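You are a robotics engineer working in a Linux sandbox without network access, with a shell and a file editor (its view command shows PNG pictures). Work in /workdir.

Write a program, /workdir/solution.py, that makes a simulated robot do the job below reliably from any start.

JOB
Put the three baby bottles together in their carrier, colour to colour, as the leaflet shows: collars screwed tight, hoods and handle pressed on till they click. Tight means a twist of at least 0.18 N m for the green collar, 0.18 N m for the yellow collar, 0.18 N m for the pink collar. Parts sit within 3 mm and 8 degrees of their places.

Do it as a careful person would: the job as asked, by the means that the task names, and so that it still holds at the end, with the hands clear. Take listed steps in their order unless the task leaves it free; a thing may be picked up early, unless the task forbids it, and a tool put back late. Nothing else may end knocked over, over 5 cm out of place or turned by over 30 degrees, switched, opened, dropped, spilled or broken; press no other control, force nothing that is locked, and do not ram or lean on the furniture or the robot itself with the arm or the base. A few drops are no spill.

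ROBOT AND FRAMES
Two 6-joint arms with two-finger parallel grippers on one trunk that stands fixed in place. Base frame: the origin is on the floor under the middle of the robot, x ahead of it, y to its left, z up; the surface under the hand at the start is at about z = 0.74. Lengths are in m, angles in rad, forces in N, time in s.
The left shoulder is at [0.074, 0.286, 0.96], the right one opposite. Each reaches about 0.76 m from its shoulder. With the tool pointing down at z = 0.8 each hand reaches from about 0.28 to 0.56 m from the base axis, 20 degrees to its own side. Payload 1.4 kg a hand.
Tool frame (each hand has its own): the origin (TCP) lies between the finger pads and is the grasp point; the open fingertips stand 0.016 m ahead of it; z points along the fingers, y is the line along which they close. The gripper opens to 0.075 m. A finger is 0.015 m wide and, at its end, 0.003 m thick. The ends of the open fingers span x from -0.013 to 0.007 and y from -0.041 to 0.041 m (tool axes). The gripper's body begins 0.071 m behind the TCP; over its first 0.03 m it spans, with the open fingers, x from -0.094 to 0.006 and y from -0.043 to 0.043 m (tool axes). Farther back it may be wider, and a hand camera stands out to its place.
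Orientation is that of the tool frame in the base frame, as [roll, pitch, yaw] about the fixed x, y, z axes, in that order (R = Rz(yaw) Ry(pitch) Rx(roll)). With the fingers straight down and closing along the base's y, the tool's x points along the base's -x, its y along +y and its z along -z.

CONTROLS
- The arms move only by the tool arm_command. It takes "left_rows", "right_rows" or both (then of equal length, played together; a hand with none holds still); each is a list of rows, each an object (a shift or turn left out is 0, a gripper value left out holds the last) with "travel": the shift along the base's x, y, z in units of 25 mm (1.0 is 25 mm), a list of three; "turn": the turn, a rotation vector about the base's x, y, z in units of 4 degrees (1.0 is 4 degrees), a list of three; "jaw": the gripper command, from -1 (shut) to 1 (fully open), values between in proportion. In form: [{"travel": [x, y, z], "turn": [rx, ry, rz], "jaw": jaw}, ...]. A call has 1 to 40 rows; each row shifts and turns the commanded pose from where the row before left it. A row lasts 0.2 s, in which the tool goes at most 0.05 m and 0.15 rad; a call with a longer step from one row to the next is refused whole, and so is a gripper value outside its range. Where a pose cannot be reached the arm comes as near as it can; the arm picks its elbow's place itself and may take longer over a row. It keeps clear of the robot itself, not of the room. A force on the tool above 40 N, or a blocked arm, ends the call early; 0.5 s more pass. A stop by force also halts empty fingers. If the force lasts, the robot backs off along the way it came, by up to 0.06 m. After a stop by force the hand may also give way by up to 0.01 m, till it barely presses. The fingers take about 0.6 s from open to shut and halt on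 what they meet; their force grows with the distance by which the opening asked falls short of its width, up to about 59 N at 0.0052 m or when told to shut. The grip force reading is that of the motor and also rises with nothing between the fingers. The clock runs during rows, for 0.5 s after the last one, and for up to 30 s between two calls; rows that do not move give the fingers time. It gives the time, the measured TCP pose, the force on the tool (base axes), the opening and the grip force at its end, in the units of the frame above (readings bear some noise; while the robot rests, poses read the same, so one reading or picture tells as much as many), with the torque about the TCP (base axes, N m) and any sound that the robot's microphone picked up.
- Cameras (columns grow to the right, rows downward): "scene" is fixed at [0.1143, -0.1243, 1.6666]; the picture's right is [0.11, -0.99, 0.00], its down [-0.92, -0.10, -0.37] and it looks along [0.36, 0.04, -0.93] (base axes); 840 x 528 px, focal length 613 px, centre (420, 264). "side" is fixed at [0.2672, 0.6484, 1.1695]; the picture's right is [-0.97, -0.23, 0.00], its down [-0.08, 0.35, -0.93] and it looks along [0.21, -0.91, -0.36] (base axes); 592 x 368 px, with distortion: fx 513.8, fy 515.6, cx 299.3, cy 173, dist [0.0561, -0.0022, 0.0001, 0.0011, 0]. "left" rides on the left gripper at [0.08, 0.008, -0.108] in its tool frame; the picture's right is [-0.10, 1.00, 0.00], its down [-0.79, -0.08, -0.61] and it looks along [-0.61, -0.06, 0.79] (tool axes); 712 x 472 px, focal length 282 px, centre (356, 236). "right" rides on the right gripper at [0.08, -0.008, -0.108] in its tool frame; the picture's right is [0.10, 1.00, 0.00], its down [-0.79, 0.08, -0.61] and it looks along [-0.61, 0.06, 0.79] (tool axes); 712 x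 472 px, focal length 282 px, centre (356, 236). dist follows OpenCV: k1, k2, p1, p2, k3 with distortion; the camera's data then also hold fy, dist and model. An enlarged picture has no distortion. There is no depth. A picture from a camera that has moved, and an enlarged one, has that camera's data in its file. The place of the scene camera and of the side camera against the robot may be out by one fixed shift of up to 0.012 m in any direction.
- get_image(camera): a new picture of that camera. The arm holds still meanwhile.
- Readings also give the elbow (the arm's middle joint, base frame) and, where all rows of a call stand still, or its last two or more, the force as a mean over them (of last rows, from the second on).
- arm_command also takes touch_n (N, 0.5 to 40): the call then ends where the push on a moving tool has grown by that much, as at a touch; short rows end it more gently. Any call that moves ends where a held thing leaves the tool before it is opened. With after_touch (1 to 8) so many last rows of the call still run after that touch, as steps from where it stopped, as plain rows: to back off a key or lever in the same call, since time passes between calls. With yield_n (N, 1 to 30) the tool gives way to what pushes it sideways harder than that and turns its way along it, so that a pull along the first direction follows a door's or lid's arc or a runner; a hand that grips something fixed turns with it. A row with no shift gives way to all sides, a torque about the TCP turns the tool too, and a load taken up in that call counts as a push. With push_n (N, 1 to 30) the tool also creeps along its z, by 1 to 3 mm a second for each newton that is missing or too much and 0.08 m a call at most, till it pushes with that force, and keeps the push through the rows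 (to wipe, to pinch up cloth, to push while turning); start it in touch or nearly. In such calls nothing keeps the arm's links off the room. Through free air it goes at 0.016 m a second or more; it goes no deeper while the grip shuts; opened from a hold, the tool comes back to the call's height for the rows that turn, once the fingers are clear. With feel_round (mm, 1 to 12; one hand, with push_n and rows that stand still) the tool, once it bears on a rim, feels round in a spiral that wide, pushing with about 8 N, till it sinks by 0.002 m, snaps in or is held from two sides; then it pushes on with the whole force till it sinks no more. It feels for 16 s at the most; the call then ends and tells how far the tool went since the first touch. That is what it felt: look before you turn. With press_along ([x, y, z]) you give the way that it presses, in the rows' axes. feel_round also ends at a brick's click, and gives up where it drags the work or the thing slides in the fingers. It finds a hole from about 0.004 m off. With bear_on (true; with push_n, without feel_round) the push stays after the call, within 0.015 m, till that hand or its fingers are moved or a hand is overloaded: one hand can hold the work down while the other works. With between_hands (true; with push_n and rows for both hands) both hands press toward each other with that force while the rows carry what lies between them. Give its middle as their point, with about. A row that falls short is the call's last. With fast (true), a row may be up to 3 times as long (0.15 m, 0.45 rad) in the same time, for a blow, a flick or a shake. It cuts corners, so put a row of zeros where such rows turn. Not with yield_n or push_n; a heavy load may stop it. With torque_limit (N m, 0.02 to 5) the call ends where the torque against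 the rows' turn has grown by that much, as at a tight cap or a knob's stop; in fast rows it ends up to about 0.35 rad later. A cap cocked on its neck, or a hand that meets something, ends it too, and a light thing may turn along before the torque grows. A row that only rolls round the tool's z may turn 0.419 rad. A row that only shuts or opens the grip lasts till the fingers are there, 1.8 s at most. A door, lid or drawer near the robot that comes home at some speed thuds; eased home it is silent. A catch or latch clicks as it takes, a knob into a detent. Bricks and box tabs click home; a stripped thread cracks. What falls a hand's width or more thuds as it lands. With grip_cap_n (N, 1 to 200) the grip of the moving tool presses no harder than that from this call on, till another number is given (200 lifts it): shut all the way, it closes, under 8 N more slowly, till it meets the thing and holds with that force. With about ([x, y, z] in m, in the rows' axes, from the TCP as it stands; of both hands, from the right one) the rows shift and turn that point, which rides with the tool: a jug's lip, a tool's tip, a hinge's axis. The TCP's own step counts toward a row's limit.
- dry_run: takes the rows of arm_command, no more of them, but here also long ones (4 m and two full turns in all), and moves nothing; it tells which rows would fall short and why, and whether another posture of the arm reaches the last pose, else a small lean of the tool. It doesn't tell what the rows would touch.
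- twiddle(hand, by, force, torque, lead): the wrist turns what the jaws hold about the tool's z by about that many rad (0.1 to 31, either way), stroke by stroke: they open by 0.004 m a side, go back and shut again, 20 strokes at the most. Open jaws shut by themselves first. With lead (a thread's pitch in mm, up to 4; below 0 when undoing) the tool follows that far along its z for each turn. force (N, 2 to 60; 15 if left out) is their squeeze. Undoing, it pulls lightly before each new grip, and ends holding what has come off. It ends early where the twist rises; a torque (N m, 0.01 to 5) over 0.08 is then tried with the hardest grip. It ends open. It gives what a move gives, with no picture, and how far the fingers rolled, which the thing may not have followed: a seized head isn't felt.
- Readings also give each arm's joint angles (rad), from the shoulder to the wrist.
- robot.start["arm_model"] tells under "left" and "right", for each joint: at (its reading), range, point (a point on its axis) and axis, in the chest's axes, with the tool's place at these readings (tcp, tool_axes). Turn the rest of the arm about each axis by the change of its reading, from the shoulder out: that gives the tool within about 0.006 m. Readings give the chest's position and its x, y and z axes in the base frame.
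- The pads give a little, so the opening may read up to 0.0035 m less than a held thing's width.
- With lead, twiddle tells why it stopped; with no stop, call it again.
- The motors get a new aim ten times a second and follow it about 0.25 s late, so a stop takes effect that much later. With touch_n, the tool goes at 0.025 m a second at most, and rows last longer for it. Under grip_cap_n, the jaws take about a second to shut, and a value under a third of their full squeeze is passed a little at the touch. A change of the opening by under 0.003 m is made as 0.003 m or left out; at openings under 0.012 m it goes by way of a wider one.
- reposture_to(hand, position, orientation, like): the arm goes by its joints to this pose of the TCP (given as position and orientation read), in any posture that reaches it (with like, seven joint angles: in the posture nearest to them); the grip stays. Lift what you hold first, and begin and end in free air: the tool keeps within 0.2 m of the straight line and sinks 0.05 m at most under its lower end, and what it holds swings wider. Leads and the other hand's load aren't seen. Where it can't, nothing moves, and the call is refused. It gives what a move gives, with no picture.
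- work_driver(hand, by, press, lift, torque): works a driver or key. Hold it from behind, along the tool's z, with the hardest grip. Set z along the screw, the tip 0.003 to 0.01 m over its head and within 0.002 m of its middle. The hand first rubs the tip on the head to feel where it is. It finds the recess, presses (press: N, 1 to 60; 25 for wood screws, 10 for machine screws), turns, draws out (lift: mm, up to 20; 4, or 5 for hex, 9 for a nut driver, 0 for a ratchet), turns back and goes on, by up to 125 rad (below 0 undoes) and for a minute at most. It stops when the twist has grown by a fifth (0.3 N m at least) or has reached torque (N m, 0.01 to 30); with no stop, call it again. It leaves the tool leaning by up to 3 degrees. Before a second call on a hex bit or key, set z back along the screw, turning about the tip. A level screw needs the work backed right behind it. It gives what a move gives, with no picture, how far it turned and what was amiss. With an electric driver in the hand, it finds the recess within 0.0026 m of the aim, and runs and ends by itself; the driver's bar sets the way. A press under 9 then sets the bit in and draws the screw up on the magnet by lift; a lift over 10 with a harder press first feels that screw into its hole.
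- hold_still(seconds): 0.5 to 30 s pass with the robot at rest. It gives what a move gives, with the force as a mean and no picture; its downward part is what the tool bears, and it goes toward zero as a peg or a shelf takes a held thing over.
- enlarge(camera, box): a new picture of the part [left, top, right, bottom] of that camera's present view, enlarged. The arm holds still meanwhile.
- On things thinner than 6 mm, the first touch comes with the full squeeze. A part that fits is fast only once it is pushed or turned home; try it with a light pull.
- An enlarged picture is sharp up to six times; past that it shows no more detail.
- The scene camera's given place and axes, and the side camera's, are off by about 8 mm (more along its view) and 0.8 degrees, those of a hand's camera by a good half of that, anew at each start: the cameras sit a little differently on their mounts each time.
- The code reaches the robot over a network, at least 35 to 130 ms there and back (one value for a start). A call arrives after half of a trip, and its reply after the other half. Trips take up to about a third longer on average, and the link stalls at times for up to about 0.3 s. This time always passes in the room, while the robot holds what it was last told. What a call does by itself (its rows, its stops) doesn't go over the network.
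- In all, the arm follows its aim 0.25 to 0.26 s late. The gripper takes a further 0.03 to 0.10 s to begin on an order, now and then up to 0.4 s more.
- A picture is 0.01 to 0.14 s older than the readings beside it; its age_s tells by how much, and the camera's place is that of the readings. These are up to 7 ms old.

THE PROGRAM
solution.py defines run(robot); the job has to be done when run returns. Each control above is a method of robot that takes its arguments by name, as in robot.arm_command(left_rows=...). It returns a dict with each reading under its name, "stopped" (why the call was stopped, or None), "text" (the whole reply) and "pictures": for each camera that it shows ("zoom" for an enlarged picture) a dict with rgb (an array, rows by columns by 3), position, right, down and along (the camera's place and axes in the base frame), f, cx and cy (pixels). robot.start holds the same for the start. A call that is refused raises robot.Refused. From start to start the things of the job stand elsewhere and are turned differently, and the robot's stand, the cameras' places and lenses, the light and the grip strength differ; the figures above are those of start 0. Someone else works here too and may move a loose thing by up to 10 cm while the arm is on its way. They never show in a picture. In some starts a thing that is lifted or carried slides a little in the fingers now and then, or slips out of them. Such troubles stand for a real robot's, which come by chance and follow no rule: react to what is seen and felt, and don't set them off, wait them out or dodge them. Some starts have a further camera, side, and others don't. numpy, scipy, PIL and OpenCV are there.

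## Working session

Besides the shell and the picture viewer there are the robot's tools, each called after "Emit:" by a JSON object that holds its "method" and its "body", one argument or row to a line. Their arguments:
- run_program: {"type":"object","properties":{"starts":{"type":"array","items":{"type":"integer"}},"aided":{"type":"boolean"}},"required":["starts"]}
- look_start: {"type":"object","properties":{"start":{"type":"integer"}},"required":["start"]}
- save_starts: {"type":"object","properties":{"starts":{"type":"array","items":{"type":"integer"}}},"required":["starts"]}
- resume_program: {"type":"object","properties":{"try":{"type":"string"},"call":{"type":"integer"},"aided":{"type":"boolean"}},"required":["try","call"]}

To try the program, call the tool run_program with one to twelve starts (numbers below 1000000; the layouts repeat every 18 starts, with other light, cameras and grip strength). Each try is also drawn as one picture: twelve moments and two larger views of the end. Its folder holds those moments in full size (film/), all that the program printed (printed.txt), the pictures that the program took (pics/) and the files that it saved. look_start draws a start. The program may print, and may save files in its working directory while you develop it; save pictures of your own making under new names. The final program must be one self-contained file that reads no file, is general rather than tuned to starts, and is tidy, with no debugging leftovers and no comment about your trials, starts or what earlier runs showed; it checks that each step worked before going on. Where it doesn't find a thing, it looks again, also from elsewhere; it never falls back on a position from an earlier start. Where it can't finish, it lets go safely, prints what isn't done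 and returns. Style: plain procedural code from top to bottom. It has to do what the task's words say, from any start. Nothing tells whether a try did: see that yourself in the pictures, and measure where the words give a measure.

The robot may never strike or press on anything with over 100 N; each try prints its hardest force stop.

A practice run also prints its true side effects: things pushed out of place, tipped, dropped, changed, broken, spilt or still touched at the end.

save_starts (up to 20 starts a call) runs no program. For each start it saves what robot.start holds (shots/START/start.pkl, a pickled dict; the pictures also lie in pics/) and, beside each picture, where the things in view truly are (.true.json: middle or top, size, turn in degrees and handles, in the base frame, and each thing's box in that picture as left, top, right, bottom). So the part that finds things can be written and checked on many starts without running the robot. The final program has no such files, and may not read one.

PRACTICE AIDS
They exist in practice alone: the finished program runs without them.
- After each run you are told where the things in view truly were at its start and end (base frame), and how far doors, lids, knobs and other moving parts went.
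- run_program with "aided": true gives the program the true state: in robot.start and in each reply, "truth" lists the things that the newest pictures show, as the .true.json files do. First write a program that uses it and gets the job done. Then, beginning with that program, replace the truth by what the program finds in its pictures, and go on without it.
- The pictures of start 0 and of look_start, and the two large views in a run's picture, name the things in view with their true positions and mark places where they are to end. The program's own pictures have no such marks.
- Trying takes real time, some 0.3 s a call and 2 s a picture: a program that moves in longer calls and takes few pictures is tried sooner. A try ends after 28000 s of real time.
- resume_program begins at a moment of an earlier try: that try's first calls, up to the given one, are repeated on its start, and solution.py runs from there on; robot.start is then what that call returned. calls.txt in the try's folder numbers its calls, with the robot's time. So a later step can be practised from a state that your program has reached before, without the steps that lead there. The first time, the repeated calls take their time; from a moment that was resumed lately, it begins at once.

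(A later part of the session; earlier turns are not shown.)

```bash
cd /workdir; cat src/f_find.py src/e_room.py
```

```text
from e_room import *
# ---------------------------------------------------------------- finding parts in a picture

TABLE_AREA = np.array([(0.17, -0.48), (0.8, 0.48)])


def rest_poses(part, slope):
    """The poses in which a part's axis leans by this slope and its lowest point is at height 0."""
    R, count = rot([0, slope, 0]), 1 + int((16 + SHAPES[part['kind']]['height'] / 0.005) * np.sin(slope))
    return [pose(-(part_points(part) @ R[2]).min() * UP, rot(UP * 2 * np.pi * i / count) @ R) for i in range(count)]


def tinted_spots(view, tint, radius, height, area):
    """The points at a height over an area that have some of the tint round them in the picture."""
    if ('near', tint) not in view:
        view['near', tint] = cv2.resize(colour_map(view, tint), None, fx=0.25, fy=0.25, interpolation=cv2.INTER_AREA)
    spots = np.stack(np.meshgrid(*(np.arange(low, high, 2.5 * MM) for low, high in area.T), [height]), -1)[:, :, 0]
    pixels, depth = project(view, spots)
    around = pixels[:, :, None] + (0.8 * radius * view['f'] / np.maximum(depth, 0.02))[..., None, None] * np.r_[[[0, 0]], np.eye(2), -np.eye(2)]
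    return spots[in_picture(view, pixels, depth) & (sample(view['near', tint], around / 4).mean(-1) > 0.12)]


def whole_outline(pieces, T, eye, gap):
    """The outlines of a part's pieces as far as they don't hide each other, as (tint, outline)."""
    placed, edges = [(SHAPES[kind], apply(T, foot), T[:3, 2]) for kind, _, foot in pieces], []
    for piece, (_, tint, _) in zip(placed, pieces):
        edge = outline(*piece, eye, gap)
        for other in placed:
            if other is not piece:
                edge = only(edge, ~covers(*other, edge['points'], eye, 0.2 * MM))
        edges.append((tint, edge))
    return [(tint, edge) for tint, edge in edges if len(edge['points']) >= 4]


def outline_scores(view, edges, shifts, stride=1):
    """How well outlines bound their tints when they are shifted by each of these."""
    scores = []
    for tint, edge in edges:
        edge = only(edge, slice(0, None, stride))
        scale = view['f'] / project(view, edge['points'][0])[1]
        normals = edge_normals(view, edge)[1] * max(1.5, 2 * MM * scale)
        spots = project(view, edge['points'] + shifts[:, None])[0]
        inside, outside = (sample(colour_map(view, tint), spots + sign * normals) for sign in (-1, 1))
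        contrast = np.linalg.norm(sample(view['rgb'], spots - normals) - sample(view['rgb'], spots + normals), axis=2)
        border = np.where(edge['bore'], 1, 1 - (0.2 if tint == 'white' else 0.7) * outside)
        scores.append(inside * border * ramp(contrast, 0.02, 0.1))
    return np.concatenate(scores, 1).mean(1)


def scan(view, pieces, rests, area):
    """Slides the outline of a part, resting in ways that are equally high, over an area. Gives the best places as (score, pose)."""
    shape, tint, found = SHAPES[pieces[0][0]], pieces[0][1], []
    spots = tinted_spots(view, tint, shape['radius'], TABLE + apply(rests[0], UP * shape['height'] / 2)[2], area)
    cells = np.floor(spots / 0.07) @ [1, 100, 0]
    for cell, rest in itertools.product(np.unique(cells), rests):
        half = rest[:3, 2] * shape['height'] / 2
        feet = spots[cells == cell] - half
        if shape['height'] > 0.1:
            feet = feet[sample(view['near', tint], project(view, feet[:, None] + np.outer((0.3, 0.6, 1.4), half))[0] / 4).mean(1) > 0.25]
        if len(feet):
            centre = feet.mean(0)
            edges = whole_outline(pieces, pose(centre, rest[:3, :3]), view['T'][:3, 3], (shape['radius'] + shape['height'] / 3) / 8)
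            feet = feet[np.argsort(-outline_scores(view, edges, feet - centre, 4))[:30]]
            scores = outline_scores(view, edges, feet - centre)
            found.append((scores.max(), pose(feet[scores.argmax()], rest[:3, :3])))
    return sorted((each for each in found if each[0] > 0.3), key=lambda each: -each[0])


def middle_of(part, T=None):
    return apply(part_pose(part) if T is None else T, UP * SHAPES[part['pieces'][0][0]]['height'] / 2)


def can_rest(part, T):
    """A part can't be where another one is, and a tall one doesn't lean without a prop."""
    middle, own = middle_of(part, T), SHAPES[part['pieces'][0][0]]
    for other, shape, _, foot, axis in solids(all_frames()) if part['kind'] != 'carrier' else []:
        along = np.clip((middle - foot) @ axis, 0, shape['height'])
        if other is not part and np.linalg.norm(middle - foot - along * axis) < 0.6 * (shape['radius'] + own['radius']):
            return False
    if own['height'] < 0.1 or abs(T[2, 2]) < 0.15 or T[2, 2] > 0.98:
        return True
    points = apply(T, part_points(part))
    return gap_to_parts(room_for('left', [part], True), points[points[:, 2] > TABLE + 0.015]).min() < 0.008


def tint_share(view, part):
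    """How much of the part's expected area has its tint."""
    T, shares = part_pose(part), []
    frames = all_frames()
    for tint, edge in visible_edges(view, part, frames, solids(frames)):
        pixels, normals = edge_normals(view, moved(edge, T))
        shares += list(sample(colour_map(view, tint), (pixels - 2 * normals)[:, None])[:, 0])
    return np.mean(shares) if shares else 0.0


def shows(part):
    """Whether the last picture bore the part out."""
    return part['fit'] > 0.5 and part['seen'] >= 12


def try_place(view, part, T, fallen, reaches=None, keep=True):
    """How well a part at about T fits the picture; 0 if it doesn't. If it has fallen, height and lean may be off too."""
    x, P, local = job['x'].copy(), job['P'].copy(), part['local']
    put_at(part, T, np.zeros(6))
    upright = adjoint(inverse(T) @ pose(middle_of(part, T)))
    doubt = [0.015, 0.015, 0.006, 0.15, 0.15, 0.15] if fallen else [0.04, 0.04, 0.0003, 0.003, 0.003, 0.2]
    job['P'][part['slot'], part['slot']] = upright @ np.diag(np.square(doubt)) @ upright.T
    job['parts'].append(part)
    observe([view], [part], reaches)
    fit = part['fit'] * (part['fit'] > (0.82 if part['kind'] == 'handle' else 0.73) and part['seen'] >= 20 and tint_share(view, part) > 0.45)
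    if not (fit and keep):
        job['parts'].pop()
        job.update(x=x, P=P)
        part.update(local=local, fit=0.0)
    return fit


def carrier_places(view):
    """Poses of the carrier that two of its rings suggest."""
    rings = {tint: scan(view, [('ring', tint, np.zeros(3))], [pose(UP * PLATE)], TABLE_AREA)[:3] for tint in COLOURS}
    found = []
    for first, second in (('green', 'pink'), ('green', 'yellow'), ('yellow', 'pink')):
        for (score_a, A), (score_b, B) in itertools.product(rings[first], rings[second]):
            span = B[:3, 3] - A[:3, 3]
            if abs(np.linalg.norm(span) / np.linalg.norm(RING_AT[second] - RING_AT[first]) - 1) < 0.1:
                R = rot(UP * np.arctan2(span[1], span[0]))
                found.append(((score_a + score_b) / 2, pose((A + B)[:3, 3] / 2 - R @ (RING_AT[first] + RING_AT[second]) / 2, R)))
    return sorted(found, key=lambda place: -place[0])


def missing():
    return [part for part in job['kit'] if part not in job['parts']]


def carried_over(T, middle, before, after):
    """Where a resting part lies that the camera saw at T, now that the camera's own place is known better."""
    eye, ray = after[:3, 3], after[:3, :3] @ before[:3, :3].T @ (middle - before[:3, 3])
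    return pose(eye + ray * (middle[2] - eye[2]) / ray[2] - middle) @ T


def places_for(view, part, fallen, area):
    """Where the picture suggests that a part rests, best first, as (score, pose)."""
    if part['kind'] == 'carrier':
        return carrier_places(view)
    places = []
    for slope in np.arange(0, 181 if fallen else 1, 15) * DEG:
        places += scan(view, part['pieces'], rest_poses(part, slope), area)
    mistaken = [spot for name, spot in job['mistaken'] if name == part['name']]
    places = sorted(places, key=lambda place: -place[0])[:200]
    return [(score, T) for score, T in places if all(np.linalg.norm(middle_of(part, T) - spot) > 0.025 for spot in mistaken)]


def find(view, wanted, least=0.5, fallen=False, area=TABLE_AREA):
    """Seeks parts whose places aren't known; with fallen, in any way that they can lie or lean."""
    view['T'] = before = camera_frame(view['camera'])[0]
    offers, reaches = [], (12, 8, 5, 3) if fallen else (5, 3)
    for part in {part['name']: part for part in wanted}.values():
        places = (place for place in places_for(view, part, fallen, area) if place[0] > least and can_rest(part, place[1]))
        for score, T in itertools.islice(places, 16):
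            offers.append((try_place(view, part, T, fallen, reaches, keep=False) if fallen else score, part['name'], T))
    for score, name, T in sorted(offers, key=lambda offer: -offer[0]):
        part = next((part for part in wanted if part['name'] == name and part not in job['parts']), None)
        if part and score:
            T = carried_over(T, middle_of(part, T), before, camera_frame(view['camera'])[0])
            if can_rest(part, T):
                try_place(view, part, T, fallen, reaches)
                dev('tried', name, score, T[:3, 3], T[2, 2], part in job['parts'], quiet=True)  # DEV


def review(view):
    """Follows loose parts that aren't where the picture should show them. True if any has moved."""
    any_moved = False
    for part in [part for part in job['parts'] if part['loose'] and not part['holder'] and part['seen'] >= 20 and part['fit'] < 0.45]:
        before = part_pose(part)
        job['parts'].remove(part)
        find(view, [part], 0.6, area=before[:2, 3] + np.array([[-0.13], [0.13]]))
        if part not in job['parts']:
            job['parts'].append(part)
        elif np.linalg.norm((part_pose(part) - before)[:3, 3]) > 0.004:
            dev('MOVED', part['name'], before[:3, 3], part_pose(part)[:3, 3], view=view)  # DEV
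            any_moved = True
            for rider in riders(part):
                put_at(rider, part_pose(part) @ inverse(before) @ part_pose(rider), [0.003, 0.003, 0.0003, 0.003, 0.003, 0])
    return any_moved


def look(cameras, middle=None, reach=None):
    views = [take_picture(camera) if middle is None else close_up(camera, middle, reach) for camera in cameras]
    dev(keep=views)  # DEV
    observe(views, job['parts'])
    for view in views: dev(view=view, quiet=True)  # DEV
    return views


def pivot_of(part):
    """The point of its axis about which a part may tip: between the fingers, or else its foot."""
    return apply(inverse(part_pose(part)), tool_pose(part['holder'])[:3, 3]) * UP if part['holder'] else np.zeros(3)


def ways_off(part):
    """What may have moved if a part doesn't fit a picture, and by how much, from little to much."""
    if part['kind'] != 'carrier' and (part['holder'] or part['loose']):
        return [(part, [0.004, 0.004, 0.004, 0.18, 0.18, 0])]
    slides = [(the('carrier'), [slide, slide, 0, 0, 0, 7 * slide]) for slide in (0.001, 0.007, 0.02)]
    return slides if part['kind'] == 'carrier' else [(part, [0.0015, 0.0015, 0, 0.01, 0.01, 0])] + slides[1:]


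def look_at(parts, cameras, middle=None, reach=None):
    """Looks with the cameras, and follows parts that have shifted a little. True if each of the parts was made out."""
    views = look(cameras, middle, reach)
    for part in parts:
        for mover, sigmas in ways_off(part):
            if part['seen'] >= 30 and part['fit'] < 0.68:
                refit(views, part, mover, sigmas, pivot_of(part))
                for view in views: dev('  refit', part['name'], part['fit'], view=view, quiet=True)  # DEV
    return all(shows(part) for part in parts)


def list_kit():
    kinds = [('carrier', 'white'), ('handle', 'white')] + [('vent', 'blue'), ('teat', 'amber')] * 3
    kinds += itertools.product(('bottle', 'collar', 'hood'), COLOURS)
    job['kit'] = [add_part(kind, colour, np.eye(4), np.zeros(6)) for kind, colour in kinds]
    job.update(patch=np.array([[0.0, 0.0, 1.0]]), mistaken=[], tight=set())


def the(kind, colour=None):
    return next(part for part in job['kit'] if part['kind'] == kind and colour in (None, part['colour']))
from d_motion import *
# ---------------------------------------------------------------- room for the hands

AMPLE = 0.05                                     # no gap needs to be wider
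PLATE_HALF = np.array([0.115, 0.0525, PLATE])
WORK_HALF_WIDTH = 0.6


def block(xs, ys, zs):
    return np.array(list(itertools.product(xs, ys, zs))) * MM


def skin(corners, spacing):
    """Points spread over the skin of a convex body."""
    points = []
    for a, b, c in corners[ConvexHull(corners).simplices]:
        count = int(2 * max(np.linalg.norm([a - b, b - c, c - a], axis=1)) / spacing) + 1
        points += [a + (b - a) * i / count + (c - a) * j / count for i in range(count + 1) for j in range(count + 1 - i)]
    points = np.r_[corners, points]
    return points[np.union1d(np.unique(np.floor(points / spacing), axis=0, return_index=True)[1], np.arange(len(corners)))]


FINGER = np.concatenate([skin(slab_corners(i), spacing * MM) for i, spacing in enumerate((6, 9, 14, 18))])
BODY = np.concatenate([skin(block((-94, 7), (-46, 46), (-66, -101)), 20 * MM),      # palm
                       skin(block((-76, -12), (-32, 32), (-101, -140)), 30 * MM),   # motor
                       skin(block((-96, 8), (-48, 48), (-140, -215)), 34 * MM),     # wrist
                       skin(block((-12, 72), (-12, 12), (-116, -132)), 20 * MM),    # camera's stalk
                       skin(block((70, 106), (-23, 23), (-101, -137)), 16 * MM)])   # camera


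def hand_points(width):
    finger = FINGER + [0, width / 2, 0]
    return np.r_[BODY, finger, finger * [1, -1, 1]]


def part_points(part):
    """Points over a part's skin, in its own frame."""
    circle = np.array([level(angle) for angle in np.arange(0, 360, 30) * DEG] + [np.zeros(3)])
    points = []
    for name, _, foot in part['pieces']:
        shape = SHAPES[name]
        for i in np.linspace(0, len(shape['radii']) - 1, int(shape['height'] / 0.008) + 2).astype(int):
            points.append(foot + shape['radii'][i] * circle + shape['heights'][i] * UP)
    if part['kind'] == 'carrier':
        points.append(block((-1, 1), (-1, 1), (0, 1)) / MM * PLATE_HALF)
    return np.concatenate(points)


def body_of(hand, width=None):
    """Points over a hand and what it holds, in the tool's frame."""
    loads = [apply(inverse(tool_pose(hand)) @ part_pose(part), part_points(part)) for part in job['parts'] if part['holder'] == hand]
    return np.concatenate([hand_points(opening(hand) if width is None else width)] + loads)


def forearm_points(hand, poses):
    joints = posture(hand, poses)['points']
    spine = np.r_[np.linspace(joints[:, 2], joints[:, 3], 7), joints[None, :, 4]].transpose(1, 0, 2)
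    return (spine[:, :, None] + 0.05 * np.r_[np.eye(3), -np.eye(3)]).reshape(len(poses), -1, 3)


def room_for(hand, leave_out=(), alone=False, later=False):
    """What stands in a hand's way: alone, as if the other arm had gone; later, as if the carrier were full."""
    standing = [part for part in job['parts'] if part['holder'] is None and part not in leave_out]
    pieces = [piece for piece in solids(all_frames()) if piece[0] in standing]
    if later:
        pieces += [(part, SHAPES[kind], colour, foot + ON_BOTTLE.get(kind, 0) * UP, UP)
                   for part, shape, colour, foot, _ in pieces if shape is SHAPES['ring'] for kind in ('bottle', 'hood')]
    T = tool_pose(OTHER[hand])
    arm = np.r_[apply(T, body_of(OTHER[hand])), forearm_points(OTHER[hand], T[None])[0]]
    return {'hand': hand, 'pieces': pieces, 'arm': None if alone else cKDTree(arm),
            'plates': [inverse(part_pose(part)) for part in standing if part['kind'] == 'carrier']}


def gap_to_parts(room, points):
    """How far each point is from the parts."""
    flat = points.reshape(-1, 3)
    gap = np.full(len(flat), AMPLE)
    low = np.flatnonzero(flat[:, 2] < TABLE + 0.24)
    x, y, z = flat[low].T.copy()
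    for _, shape, _, foot, axis in room['pieces']:
        middle = foot + axis * shape['height'] / 2
        size = abs(axis) * shape['height'] / 2 + shape['radius'] * np.sqrt(1.001 - axis ** 2) + AMPLE
        near = low[(abs(x - middle[0]) < size[0]) & (abs(y - middle[1]) < size[1]) & (z < middle[2] + size[2])]
        height = (flat[near] - foot) @ axis
        aside = np.linalg.norm(flat[near] - foot - np.outer(height, axis), axis=1) - np.interp(height, shape['heights'], shape['bulk'])
        gap[near] = np.minimum(gap[near], np.maximum(aside, abs(height - shape['height'] / 2) - shape['height'] / 2))
    for plate in room['plates']:
        near = low[z < TABLE + AMPLE]
        gap[near] = np.minimum(gap[near], (abs(apply(plate, flat[near])) - PLATE_HALF).max(1))
    return gap.reshape(points.shape[:-1])


def survey_poses(room, poses, body):
    """For each tool pose: its gap to the parts and the other arm, and how much of it is low down beyond the kit's patch."""
    points = spread(poses, body)
    gap = gap_to_parts(room, points).min(1)
    trunk_front = 0.1 + 0.062 * ramp(points[..., 2], 1.04, 0.96)
    gap = np.min([gap, (points[..., 0] - trunk_front).min(1), WORK_HALF_WIDTH - abs(points[..., 1]).max(1),
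                  points[:, :len(BODY), 2].min(1) - TABLE], axis=0)
    if room['arm']:
        own = np.concatenate([points[:, ::3], forearm_points(room['hand'], poses)], 1)
        gap = np.minimum(gap, room['arm'].query(own, distance_upper_bound=AMPLE + 0.025)[0].min(1) - 0.025)
    outside = (points[:, ::2, :2] @ job['patch'][:, :2].T + job['patch'][:, 2]).max(-1)
    return gap, (ramp(outside, 0.005, 0.04) * ramp(points[:, ::2, 2] - TABLE, 0.26, 0.03) ** 2).mean(1)


def mark_patch():
    """Notes the patch of table that the kit covers; beyond it other things stand."""
    points = np.concatenate([apply(part_pose(part), part_points(part))[::7, :2] for part in job['parts']]).astype(np.float32)
    job['patch'] = ConvexHull(cv2.approxPolyDP(cv2.convexHull(points * 1000), 5, True)[:, 0] * MM).equations
```

```bash
cd /workdir; cat src/g_plan.py
```

```text
from f_find import *
# ---------------------------------------------------------------- choosing routes

def swing(hand, A, B):
    """Poses from A to B with every joint turning evenly."""
    a, b = posture(hand, np.array([A, B]))['angles']
    return tool_at(hand, np.linspace(a, b, int((abs(b - a) * [1, 1, 1, 0.6, 0.6, 0.4]).max() / 0.04) + 2))


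def way_cost(room, poses, body, least):
    """The length of a way, with a surcharge where it is tight."""
    gap, exposed = survey_poses(room, poses, body)
    if gap.min() < least:
        return np.inf
    steps = np.linalg.norm(np.diff(spread(poses, np.array([[0, 0, 0], [0, 0, -0.2], [0.1, 0, -0.1]])), axis=0), axis=2).max(1)
    return steps @ (1 + 25 * ramp(gap, 0.045, 0) ** 2 + 30 * exposed)[1:]


def ways_up(room, T, body):
    """Straight ways from a pose into more open space, as (cost, poses)."""
    hand = room['hand']
    least = min(survey_poses(room, T[None], body)[0][0] - 0.003, 0.01)
    slack = min(reach_slack(hand, T[None])[0], 0.002)
    ways = [(0.0, T[None])]
    for rise, back in itertools.product((0, 0.03, 0.06, 0.1, 0.14, 0.18, 0.24), (0, 0.02, 0.07, 0.14)):
        top = pose(rise * UP - back * level(heading(hand, T[:3, 3]))) @ T
        poses = between(T, top, np.linspace(0, 1, int(np.hypot(rise, back) / 0.016) + 2))
        if rise + back and reach_slack(hand, poses).min() > slack - 0.001:
            ways.append((way_cost(room, poses, body, least), poses))
    return [way for way in ways if np.isfinite(way[0])]


def paced(room, poses, body):
    """Thins out the poses of a way, one for each row, so that the hand goes faster the more room it has."""
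    pace = np.clip(0.9 * survey_poses(room, poses, body)[0][1:], 0.012, 0.043)
    rows = np.cumsum(np.maximum(np.linalg.norm(np.diff(poses[:, :3, 3], axis=0), axis=1) / pace,
                                np.linalg.norm(rotvec(poses[1:, :3, :3] @ poses[:-1, :3, :3].transpose(0, 2, 1)), axis=1) / pace / 3))
    if not len(rows):
        return poses
    marks = np.interp(np.linspace(0, rows[-1], int(rows[-1]) + 2)[1:], np.r_[0, rows], np.arange(len(poses)))
    return np.array([between(poses[int(mark)], poses[int(np.ceil(mark))], [mark % 1])[0] for mark in marks])


def route(hand, goal, body):
    """Poses that take a hand to the goal clear of everything, or None."""
    room, start = room_for(hand), tool_pose(hand)
    least = min(survey_poses(room, np.array([start, goal]), body)[0].min() - 0.003, 0.01)
    if survey_poses(room, goal[None], body)[0][0] < 0.001 or reach_slack(hand, goal[None])[0] < -0.003:
        return None
    perch = hand_at(hand, (heading(hand, start[:3, 3]) + heading(hand, goal[:3, 3])) / 2, 0.42, 1.15, 55 * DEG)
    choices = []
    for (up_cost, up), (down_cost, down) in itertools.product(ways_up(room, start, body), ways_up(room, goal, body)):
        for stops in ([up[-1], down[-1]], [up[-1], perch, down[-1]]):
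            length = np.linalg.norm(np.diff(np.array(stops)[:, :3, 3], axis=0), axis=1).sum()
            choices.append((up_cost + down_cost, length, up, stops, down))
    best_cost, best = np.inf, None
    for number, (cost, length, up, stops, down) in enumerate(sorted(choices, key=lambda choice: choice[0] + choice[1])):
        if cost + length > best_cost - 0.1 or (number > 60 and best is not None):
            break
        across = np.concatenate([swing(hand, A, B) for A, B in zip(stops, stops[1:])])
        if survey_poses(room, across[::5], body)[0].min() > least:
            cost += way_cost(room, across, body, least)
            if cost < best_cost:
                best_cost, best = cost, (up, across, down[::-1])
    job['route'] = (number, best_cost)  # DEV
    return best and np.concatenate([paced(room, leg, body) for leg in best if len(leg) > 1])


def hand_at(hand, angle, distance, height, tilt):
    """A tool pose in line with the arm."""
    return pose(arm_base(hand) * [1, 1, 0] + distance * level(angle) + height * UP, leaning(angle, tilt))


def rest_pose(hand):
    return hand_at(hand, 42 * DEG * SIDE[hand], 0.25, 1.02, 10 * DEG)


# ---------------------------------------------------------------- choosing grips

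TILTS = np.arange(15, 73, 3) * DEG
TURNS = np.arange(-70, 71, 10) * DEG
FINGERTIP = np.array([6.5, 0, 16.5]) * MM   # the lowest corner of a leaning finger


def make_grips(rows):
    """From the fingertips' height above the part's foot in mm, the squeeze in N and the opening that is read in mm."""
    return {kind: {'tip': tip * MM, 'force': force, 'width': width * MM, 'open': min(2 * SHAPES[kind]['radius'] + 0.018, 0.075),
                   'widest': (width + 6) * MM, 'along': 0.0, 'tilts': TILTS} for kind, (tip, force, width) in rows.items()}


GRIPS = make_grips({'bottle': (62, 20, 46), 'vent': (6, 12, 33), 'teat': (8.5, 9, 20), 'collar': (2.5, 25, 43.7),
                    'hood': (3, 15, 42), 'handle': (160, 35, 28.5)})
# these reach farther and into tighter places, but only do for moving a part on the table
HIGH_GRIPS = make_grips({'bottle': (78, 20, 46), 'vent': (13.8, 12, 15.5), 'teat': (24, 9, 8), 'collar': (11, 25, 39),
                         'hood': (28, 10, 36), 'handle': (120, 35, 13)})
LYING_GRIP_AT = {'bottle': 58 * MM, 'vent': 9 * MM, 'teat': 8 * MM, 'collar': 6 * MM, 'hood': 12 * MM, 'handle': 125 * MM}


def upright(part):
    return part_pose(part)[2, 2] > 0.85


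def lying(part):
    return abs(part_pose(part)[2, 2]) <= 0.85


def heights(part):
    return apply(part_pose(part), part_points(part))[:, 2]


def perched(part):
    """Whether a vent or teat is on a bottle, where the usual grip would take hold of what is under it too."""
    return part['kind'] in ('vent', 'teat') and part_pose(part)[2, 3] > TABLE + 0.08


def grips_for(part):
    """The grips by which a part can be moved on the table, each with a surcharge."""
    kind = part['kind']
    if perched(part) and upright(part):
        return [(HIGH_GRIPS[kind], 0)]
    if upright(part):
        return [(GRIPS[kind], 0), (dict(HIGH_GRIPS[kind], widest=0.075), 4)]
    along = LYING_GRIP_AT[kind]
    tip = max(heights(part).min() + 0.004 - apply(part_pose(part), along * UP)[2], -0.013)
    width = (HIGH_GRIPS if kind == 'handle' else GRIPS)[kind]['width']
    return [(dict(GRIPS[kind], along=along, tip=tip, width=width, widest=0.075, tilts=np.arange(-36, 55, 6) * DEG), 0)]


def grip_point(part, grip):
    """The point from which a grip's height counts."""
    T = part_pose(part)
    return apply(T, grip['along'] * UP) + (T[:3, 2] - UP) * grip['tip'] * upright(part)


def headroom(part, grip):
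    """How far the fingers must rise from a grip to be clear above the part."""
    return heights(part).max() - grip_point(part, grip)[2] - grip['tip'] + 0.012


def grasp_pose(point, grip, yaw, tilt):
    """The tool pose that takes a part with its grip point here."""
    R = leaning(yaw, tilt)
    depth, rise = -4 * np.cos(2 * tilt) * MM, max(0, -11.5 * np.sin(tilt)) * MM
    return pose(point + (grip['tip'] + rise) * UP + depth * level(yaw) - R @ FINGERTIP, R)


def turns_for(hand, part):
    """The turns from the arm's heading at which the fingers can close on a part."""
    if not lying(part):
        return TURNS
    T = part_pose(part)
    return (np.arctan2(T[1, 2], T[0, 2]) - heading(hand, T[:3, 3]) + [0, np.pi]) % (2 * np.pi) - np.pi


def pose_costs(room, poses, body, lift, margin=0.003):
    """How awkward each tool pose is; it must be clear of everything and within reach, also when raised by lift."""
    slack, high = (reach_slack(room['hand'], raised(poses, height)) for height in (0, lift))
    slack = np.minimum(slack, reach_slack(room['hand'], raised(poses, min(lift, 0.05))))
    costs, fit = np.full(len(poses), np.inf), slack > 0.005
    if fit.any():
        gap, exposed = survey_poses(room, poses[fit], body)
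        tight = 0.012 / np.maximum(gap, MM) + 0.008 / np.maximum(slack[fit], MM)
        costs[fit] = np.where(gap > margin, tight + 20 * exposed + 3 * (high[fit] < 0.004), np.inf)
    return costs


def grasp_costs(room, point, grip, lift, turns=TURNS):
    """The cost of gripping at a place for each tilt (rows) and each turn from the arm's heading (columns)."""
    poses = np.array([grasp_pose(point, grip, heading(room['hand'], point) + turn, tilt) for tilt in grip['tilts'] for turn in turns])
    costs = pose_costs(room, poses, hand_points(grip['open']), lift).reshape(-1, len(turns))
    return costs + 2 * (grip['tilts'][:, None] - 30 * DEG) ** 2 + 0.5 * turns ** 2


def taking_costs(part, grip, leave_out=(), later=False):
    """The costs of taking a part with either hand, raised near grips that have already failed where it is."""
    point, costs = grip_point(part, grip), {}
    for hand in HANDS:
        turns = turns_for(hand, part)
        costs[hand] = grasp_costs(room_for(hand, [part, *leave_out], True, later), point, grip, headroom(part, grip) + 0.013, turns)
        for balk in part['balks']:
            if balk['hand'] == hand and np.linalg.norm(balk['place'] - middle_of(part)) < 0.02:
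                costs[hand] += 1 + 4 * np.exp(-((grip['tilts'][:, None] - balk['tilt']) / 0.2) ** 2 - ((turns - balk['turn']) / 0.4) ** 2)
    return costs


def taking_cost(part, leave_out=(), later=False):
    return min(costs.min() + extra for grip, extra in grips_for(part) for costs in taking_costs(part, grip, leave_out, later).values())


def seat_point(seat):
    return apply(part_pose(seat['base']), seat['at'])


def room_at(seat, hand):
    return room_for(hand, [seat['base']] if seat['base']['kind'] != 'carrier' else [], True)


def placing_costs(seat, grip):
    return {hand: grasp_costs(room_at(seat, hand), seat_point(seat), grip, seat['lift']) for hand in HANDS}


def best_carry(taking, placing):
    """The cheapest hand and tilt for both ends of a carry, with the turn for taking."""
    options = [{'cost': taking[hand][i].min() + placing[hand][i].min(), 'hand': hand, 'tilt': tilt, 'turn': TURNS[taking[hand][i].argmin()]}
               for hand in HANDS for i, tilt in enumerate(TILTS)]
    return min(options, key=lambda option: option['cost'])


def longest_stroke(collar, bottle):
    """The hand, tilt and two turns between which a collar on its bottle can be twisted farthest."""
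    options = []
    for hand, costs in taking_costs(collar, GRIPS['collar'], [bottle]).items():
        for i, first, last in itertools.product(range(len(TILTS)), range(len(TURNS)), range(len(TURNS))):
            if 0 < first - last <= 9:
                options.append({'cost': costs[i, last:first + 1].max() - 3 * (TURNS[first] - TURNS[last]), 'hand': hand,
                                'tilt': TILTS[i], 'turn': TURNS[first], 'span': TURNS[first] - TURNS[last]})
    return min(options, key=lambda option: option['cost'])


def upright_tilt(local):
    """The tool's tilt at which a part that it holds at this local pose stands upright."""
    return np.arctan2(-local[0, 2], -local[2, 2])


def hold_pose(local, foot, yaw):
    """The tool pose that stands a part, held at this local pose, upright with its foot here."""
    R = leaning(yaw, upright_tilt(local))
    R = turn_onto(R @ local[:3, 2], UP) @ R
    return pose(foot - R @ local[:3, 3], R)


def in_hand(part):
    return inverse(tool_pose(part['holder'])) @ part_pose(part)


def holding_costs(part, grip, seat, yaws):
    """How awkward it is to stand a held part on its seat with the hand coming from each of these headings."""
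    poses = np.array([hold_pose(in_hand(part), seat_point(seat), yaw) for yaw in yaws])
    return pose_costs(room_at(seat, part['holder']), poses, hand_points(grip['open']), seat['lift'], 0.0005)


def hidden_shares(hand, poses, points, parts):
    """For each tool pose, what share of the points other parts hide from the hand's camera."""
    eyes = np.repeat((poses @ job['mount'][hand]['T'])[:, :3, 3], len(points), axis=0)
    hidden = np.zeros(len(eyes), bool)
    for part, shape, _, foot, axis in solids(all_frames()):
        if part not in parts:
            hidden |= covers(shape, foot, axis, np.tile(points, (len(poses), 1)), eyes, 0)
    return hidden.reshape(len(poses), -1).mean(1)


def best_yaw(part, grip, seat):
    """The heading from which a held part is easiest to stand on its seat, and stays in the camera's sight."""
    hand, yaws = part['holder'], heading(part['holder'], seat_point(seat)) + TURNS
    poses = np.array([hold_pose(in_hand(part), seat_point(seat), yaw) for yaw in yaws])
    hidden = hidden_shares(hand, poses, seat_point(seat) + part_points(part)[::3], [part, seat['base']])
    return yaws[(holding_costs(part, grip, seat, yaws) + 0.5 * TURNS ** 2 + 1.5 * hidden).argmin()]


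def free_spots(part, avoid):
    """Free places on the table, away from a point, from which both hands can take a part later on, as (cost, place)."""
    rooms, grip = [room_for(hand, [part], True, True) for hand in HANDS], GRIPS[part['kind']]
    grid = np.array(list(itertools.product(np.arange(0.26, 0.6, 0.02), np.arange(-0.3, 0.31, 0.02), [TABLE])))
    gap = gap_to_parts(rooms[0], grid + 0.005 * UP)
    inside = -(grid[:, :2] @ job['patch'][:, :2].T + job['patch'][:, 2]).max(1)
    rank = np.linalg.norm(grid[:, :2] - [0.38, 0], axis=1) - 10 * gap
    free = (gap > SHAPES[part['kind']]['radius'] + 0.012) & (inside > 0.02) & (np.linalg.norm((grid - avoid)[:, :2], axis=1) > 0.1)
    spots = []
    for spot in grid[free][np.argsort(rank[free])]:
        if len(spots) < 16 and all(np.linalg.norm(spot - other) > 0.035 for _, other in spots):
            spots.append((sum(np.minimum(grasp_costs(room, spot, grip, 0.05).min(1), 8).mean() for room in rooms), spot))
    return spots


def best_set_down(hand, part, local, spots):
    """Where and how to set a held part down, as upright as the hand can hold it: (cost, tool pose, place)."""
    points, ideal, shape = apply(local, part_points(part)), upright_tilt(local), SHAPES[part['kind']]
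    limits = np.array([(-90, 90), (-42, 66), (-36, 57), (-30, 51), (-24, 45), (-15, 36)]) * DEG
    options = []
    for (cost, spot), turn, lean in itertools.product(spots, np.arange(-100, 101, 20) * DEG, np.unique(np.clip(ideal, *limits.T)) - ideal):
        yaw = heading(hand, spot) + turn
        T = turn_about(spot, lean * np.cross(level(yaw), UP)) @ hold_pose(local, spot, yaw)
        T = raised(T, TABLE - min(apply(T, points)[:, 2].min(), apply(T, FINGER)[:, 2].min() - 0.001))
        options.append((cost + 0.5 * turn ** 2 + 8 * abs(lean) * shape['height'] / shape['radius'], T, spot))
    if not options:
        return np.inf, None, None
    body = np.r_[hand_points(GRIPS[part['kind']]['open']), points[::3]]
    costs = pose_costs(room_for(hand, [part], True), np.array([T for _, T, _ in options]), body, 0.04) + [cost for cost, _, _ in options]
    return (costs.min(),) + options[costs.argmin()][1:]


def best_shift(part, spots):
    """The cheapest way to take a part and stand it on one of the spots."""
    options = [{'cost': np.inf}]
    for grip, extra in grips_for(part):
        for hand, costs in taking_costs(part, grip).items():
            point, turns = grip_point(part, grip), turns_for(hand, part)
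            for i, j in np.argwhere(np.isfinite(costs)):
                if lying(part) or j == costs[i].argmin():
                    local = inverse(grasp_pose(point, grip, heading(hand, point) + turns[j], grip['tilts'][i])) @ part_pose(part)
                    options.append({'cost': costs[i, j] + best_set_down(hand, part, local, spots)[0] + extra,
                                    'hand': hand, 'grip': grip, 'tilt': grip['tilts'][i], 'turn': turns[j]})
    return min(options, key=lambda option: option['cost'])


def sweep_poses(part, hand, side, turn, tilt, length):
    """Tool poses in which the flat side of the shut fingers pushes a part sideways over the table."""
    middle, points = middle_of(part), apply(part_pose(part), part_points(part))
    yaw = heading(hand, middle) + turn
    R = leaning(yaw, tilt) @ rot(UP * side * 90 * DEG)
    tip = np.r_[middle[:2], TABLE + 0.008] + 0.0055 * level(yaw) + ((points - middle) @ R[:, 0]).min() * R[:, 0]
    return np.array([pose(tip + step * R[:, 0] - R @ FINGERTIP, R) for step in np.arange(-0.012, length + MM, 0.012)])


def best_sweep(part, leave_out=()):
    """How best to push a part to where a hand can take it: (cost, what sweep_poses takes), or None."""
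    rooms = {hand: room_for(hand, [part, *leave_out], True) for hand in HANDS}
    points, options = apply(part_pose(part), part_points(part)), []
    for hand, side, turn, length in itertools.product(HANDS, (-1, 1), np.arange(-20, 21, 5) * DEG, (0.036, 0.06, 0.084)):
        ways = {tilt: sweep_poses(part, hand, side, turn, tilt, length) for tilt in TILTS[7:17]}
        cost, tilt = min((pose_costs(rooms[hand], poses, hand_points(0), 0.03, 0).max(), tilt) for tilt, poses in ways.items())
        shifts = ways[tilt][1:, :3, 3] - ways[tilt][1, :3, 3]
        if np.isfinite(cost) and gap_to_parts(rooms[hand], points + shifts[1:, None]).min() > 0.004:
            cost += min(grasp_costs(rooms[taker], grip_point(part, grip) + shifts[-1], grip, 0.04, turns_for(taker, part)).min() + extra
                        for taker in HANDS for grip, extra in grips_for(part))
            options.append((cost + 10 * length, (hand, side, turn, tilt, length)))
    job['options'] = options  # DEV
    return min((option for option in options if np.isfinite(option[0])), default=None)


def sweeping_cost(part, leave_out=()):
    return (best_sweep(part, leave_out) or [np.inf])[0] + 3


def best_lookout(hand, parts, middle):
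    """Poses from which an idle hand's camera sees the parts well, and from the side of the working hand's."""
    mount, poses, costs = job['mount'][hand], [], []
    for turn, tilt, roll, distance in itertools.product(range(-45, 46, 15), (3, 18, 33), (-70, 0, 70), (0.13, 0.19, 0.27)):
        R = leaning(heading(hand, middle) + turn * DEG, tilt * DEG) @ rot(UP * roll * DEG)
        poses.append(pose(middle - distance * R @ mount['T'][:3, 2], R))
        costs.append(0.6 * (roll != 0))
    poses, costs = (np.array(values)[reach_slack(hand, np.array(poses)) > 0.01] for values in (poses, costs))
    gap, exposed = survey_poses(room_for(hand), poses, hand_points(0.075))
    frames, ahead = all_frames(), unit((middle - camera_frame(OTHER[hand])[0][:3, 3]) * [1, 1, 0])
    costs += 3 * hidden_shares(hand, poses, middle + block(*[(-10, 0, 10)] * 3), parts) + 20 * exposed - 10 * gap
    costs -= np.linalg.norm(np.cross((poses @ mount['T'])[:, :3, 2], ahead), axis=1)
    pieces, options = solids(frames), []
    for i in [i for i in np.argsort(costs) if gap[i] > 0.02][:40]:
        view = dict(mount, T=poses[i] @ mount['T'], rgb=np.zeros(tuple(mount['size'][::-1]) + (0,)))
        there = dict(frames, **{hand: (poses[i], frames[hand][1])})
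        counts = [sum(len(edge['points']) for _, edge in visible_edges(view, part, there, pieces)) for part in parts]
        options.append((costs[i] - np.log(np.add(counts, 2)).mean(), i))
    return [poses[i] for _, i in sorted(options)[:3]]


# For each kind of part, in mm: how far above its seat it first meets its base, passes over it, and should be able to go;
# the gap at which it is lined up, how much of the joint a close look takes in, and how far it may seem beside and above its place
SEATS = {'bottle': (20, 20, 60, 4, 65, 4, 9), 'handle': (18, 18, 180, 3, 80, 2.5, 4), 'vent': (11, 11, 50, 2.4, 45, 1.5, 2.8),
         'teat': (4, 4, 45, 2.4, 45, 0.9, 2.8), 'collar': (9.1, 42, 70, 2.4, 50, 1.6, 2.8), 'hood': (7.5, 38, 70, 2.4, 55, 2, 2.8)}


def make_seat(kind, base, colour=None):
    """Where a part of this kind belongs on its base."""
    at = ON_BOTTLE[kind] * UP if kind in ON_BOTTLE else RING_AT.get(colour, PEG_AT)
    return dict(zip(('meets', 'clears', 'lift', 'gap', 'sight', 'play', 'proud'), np.array(SEATS[kind]) * MM),
                base=base, at=at, clicks=job['clicks'])


def clicked(seat):
    return job['clicks'] > seat['clicks']
```

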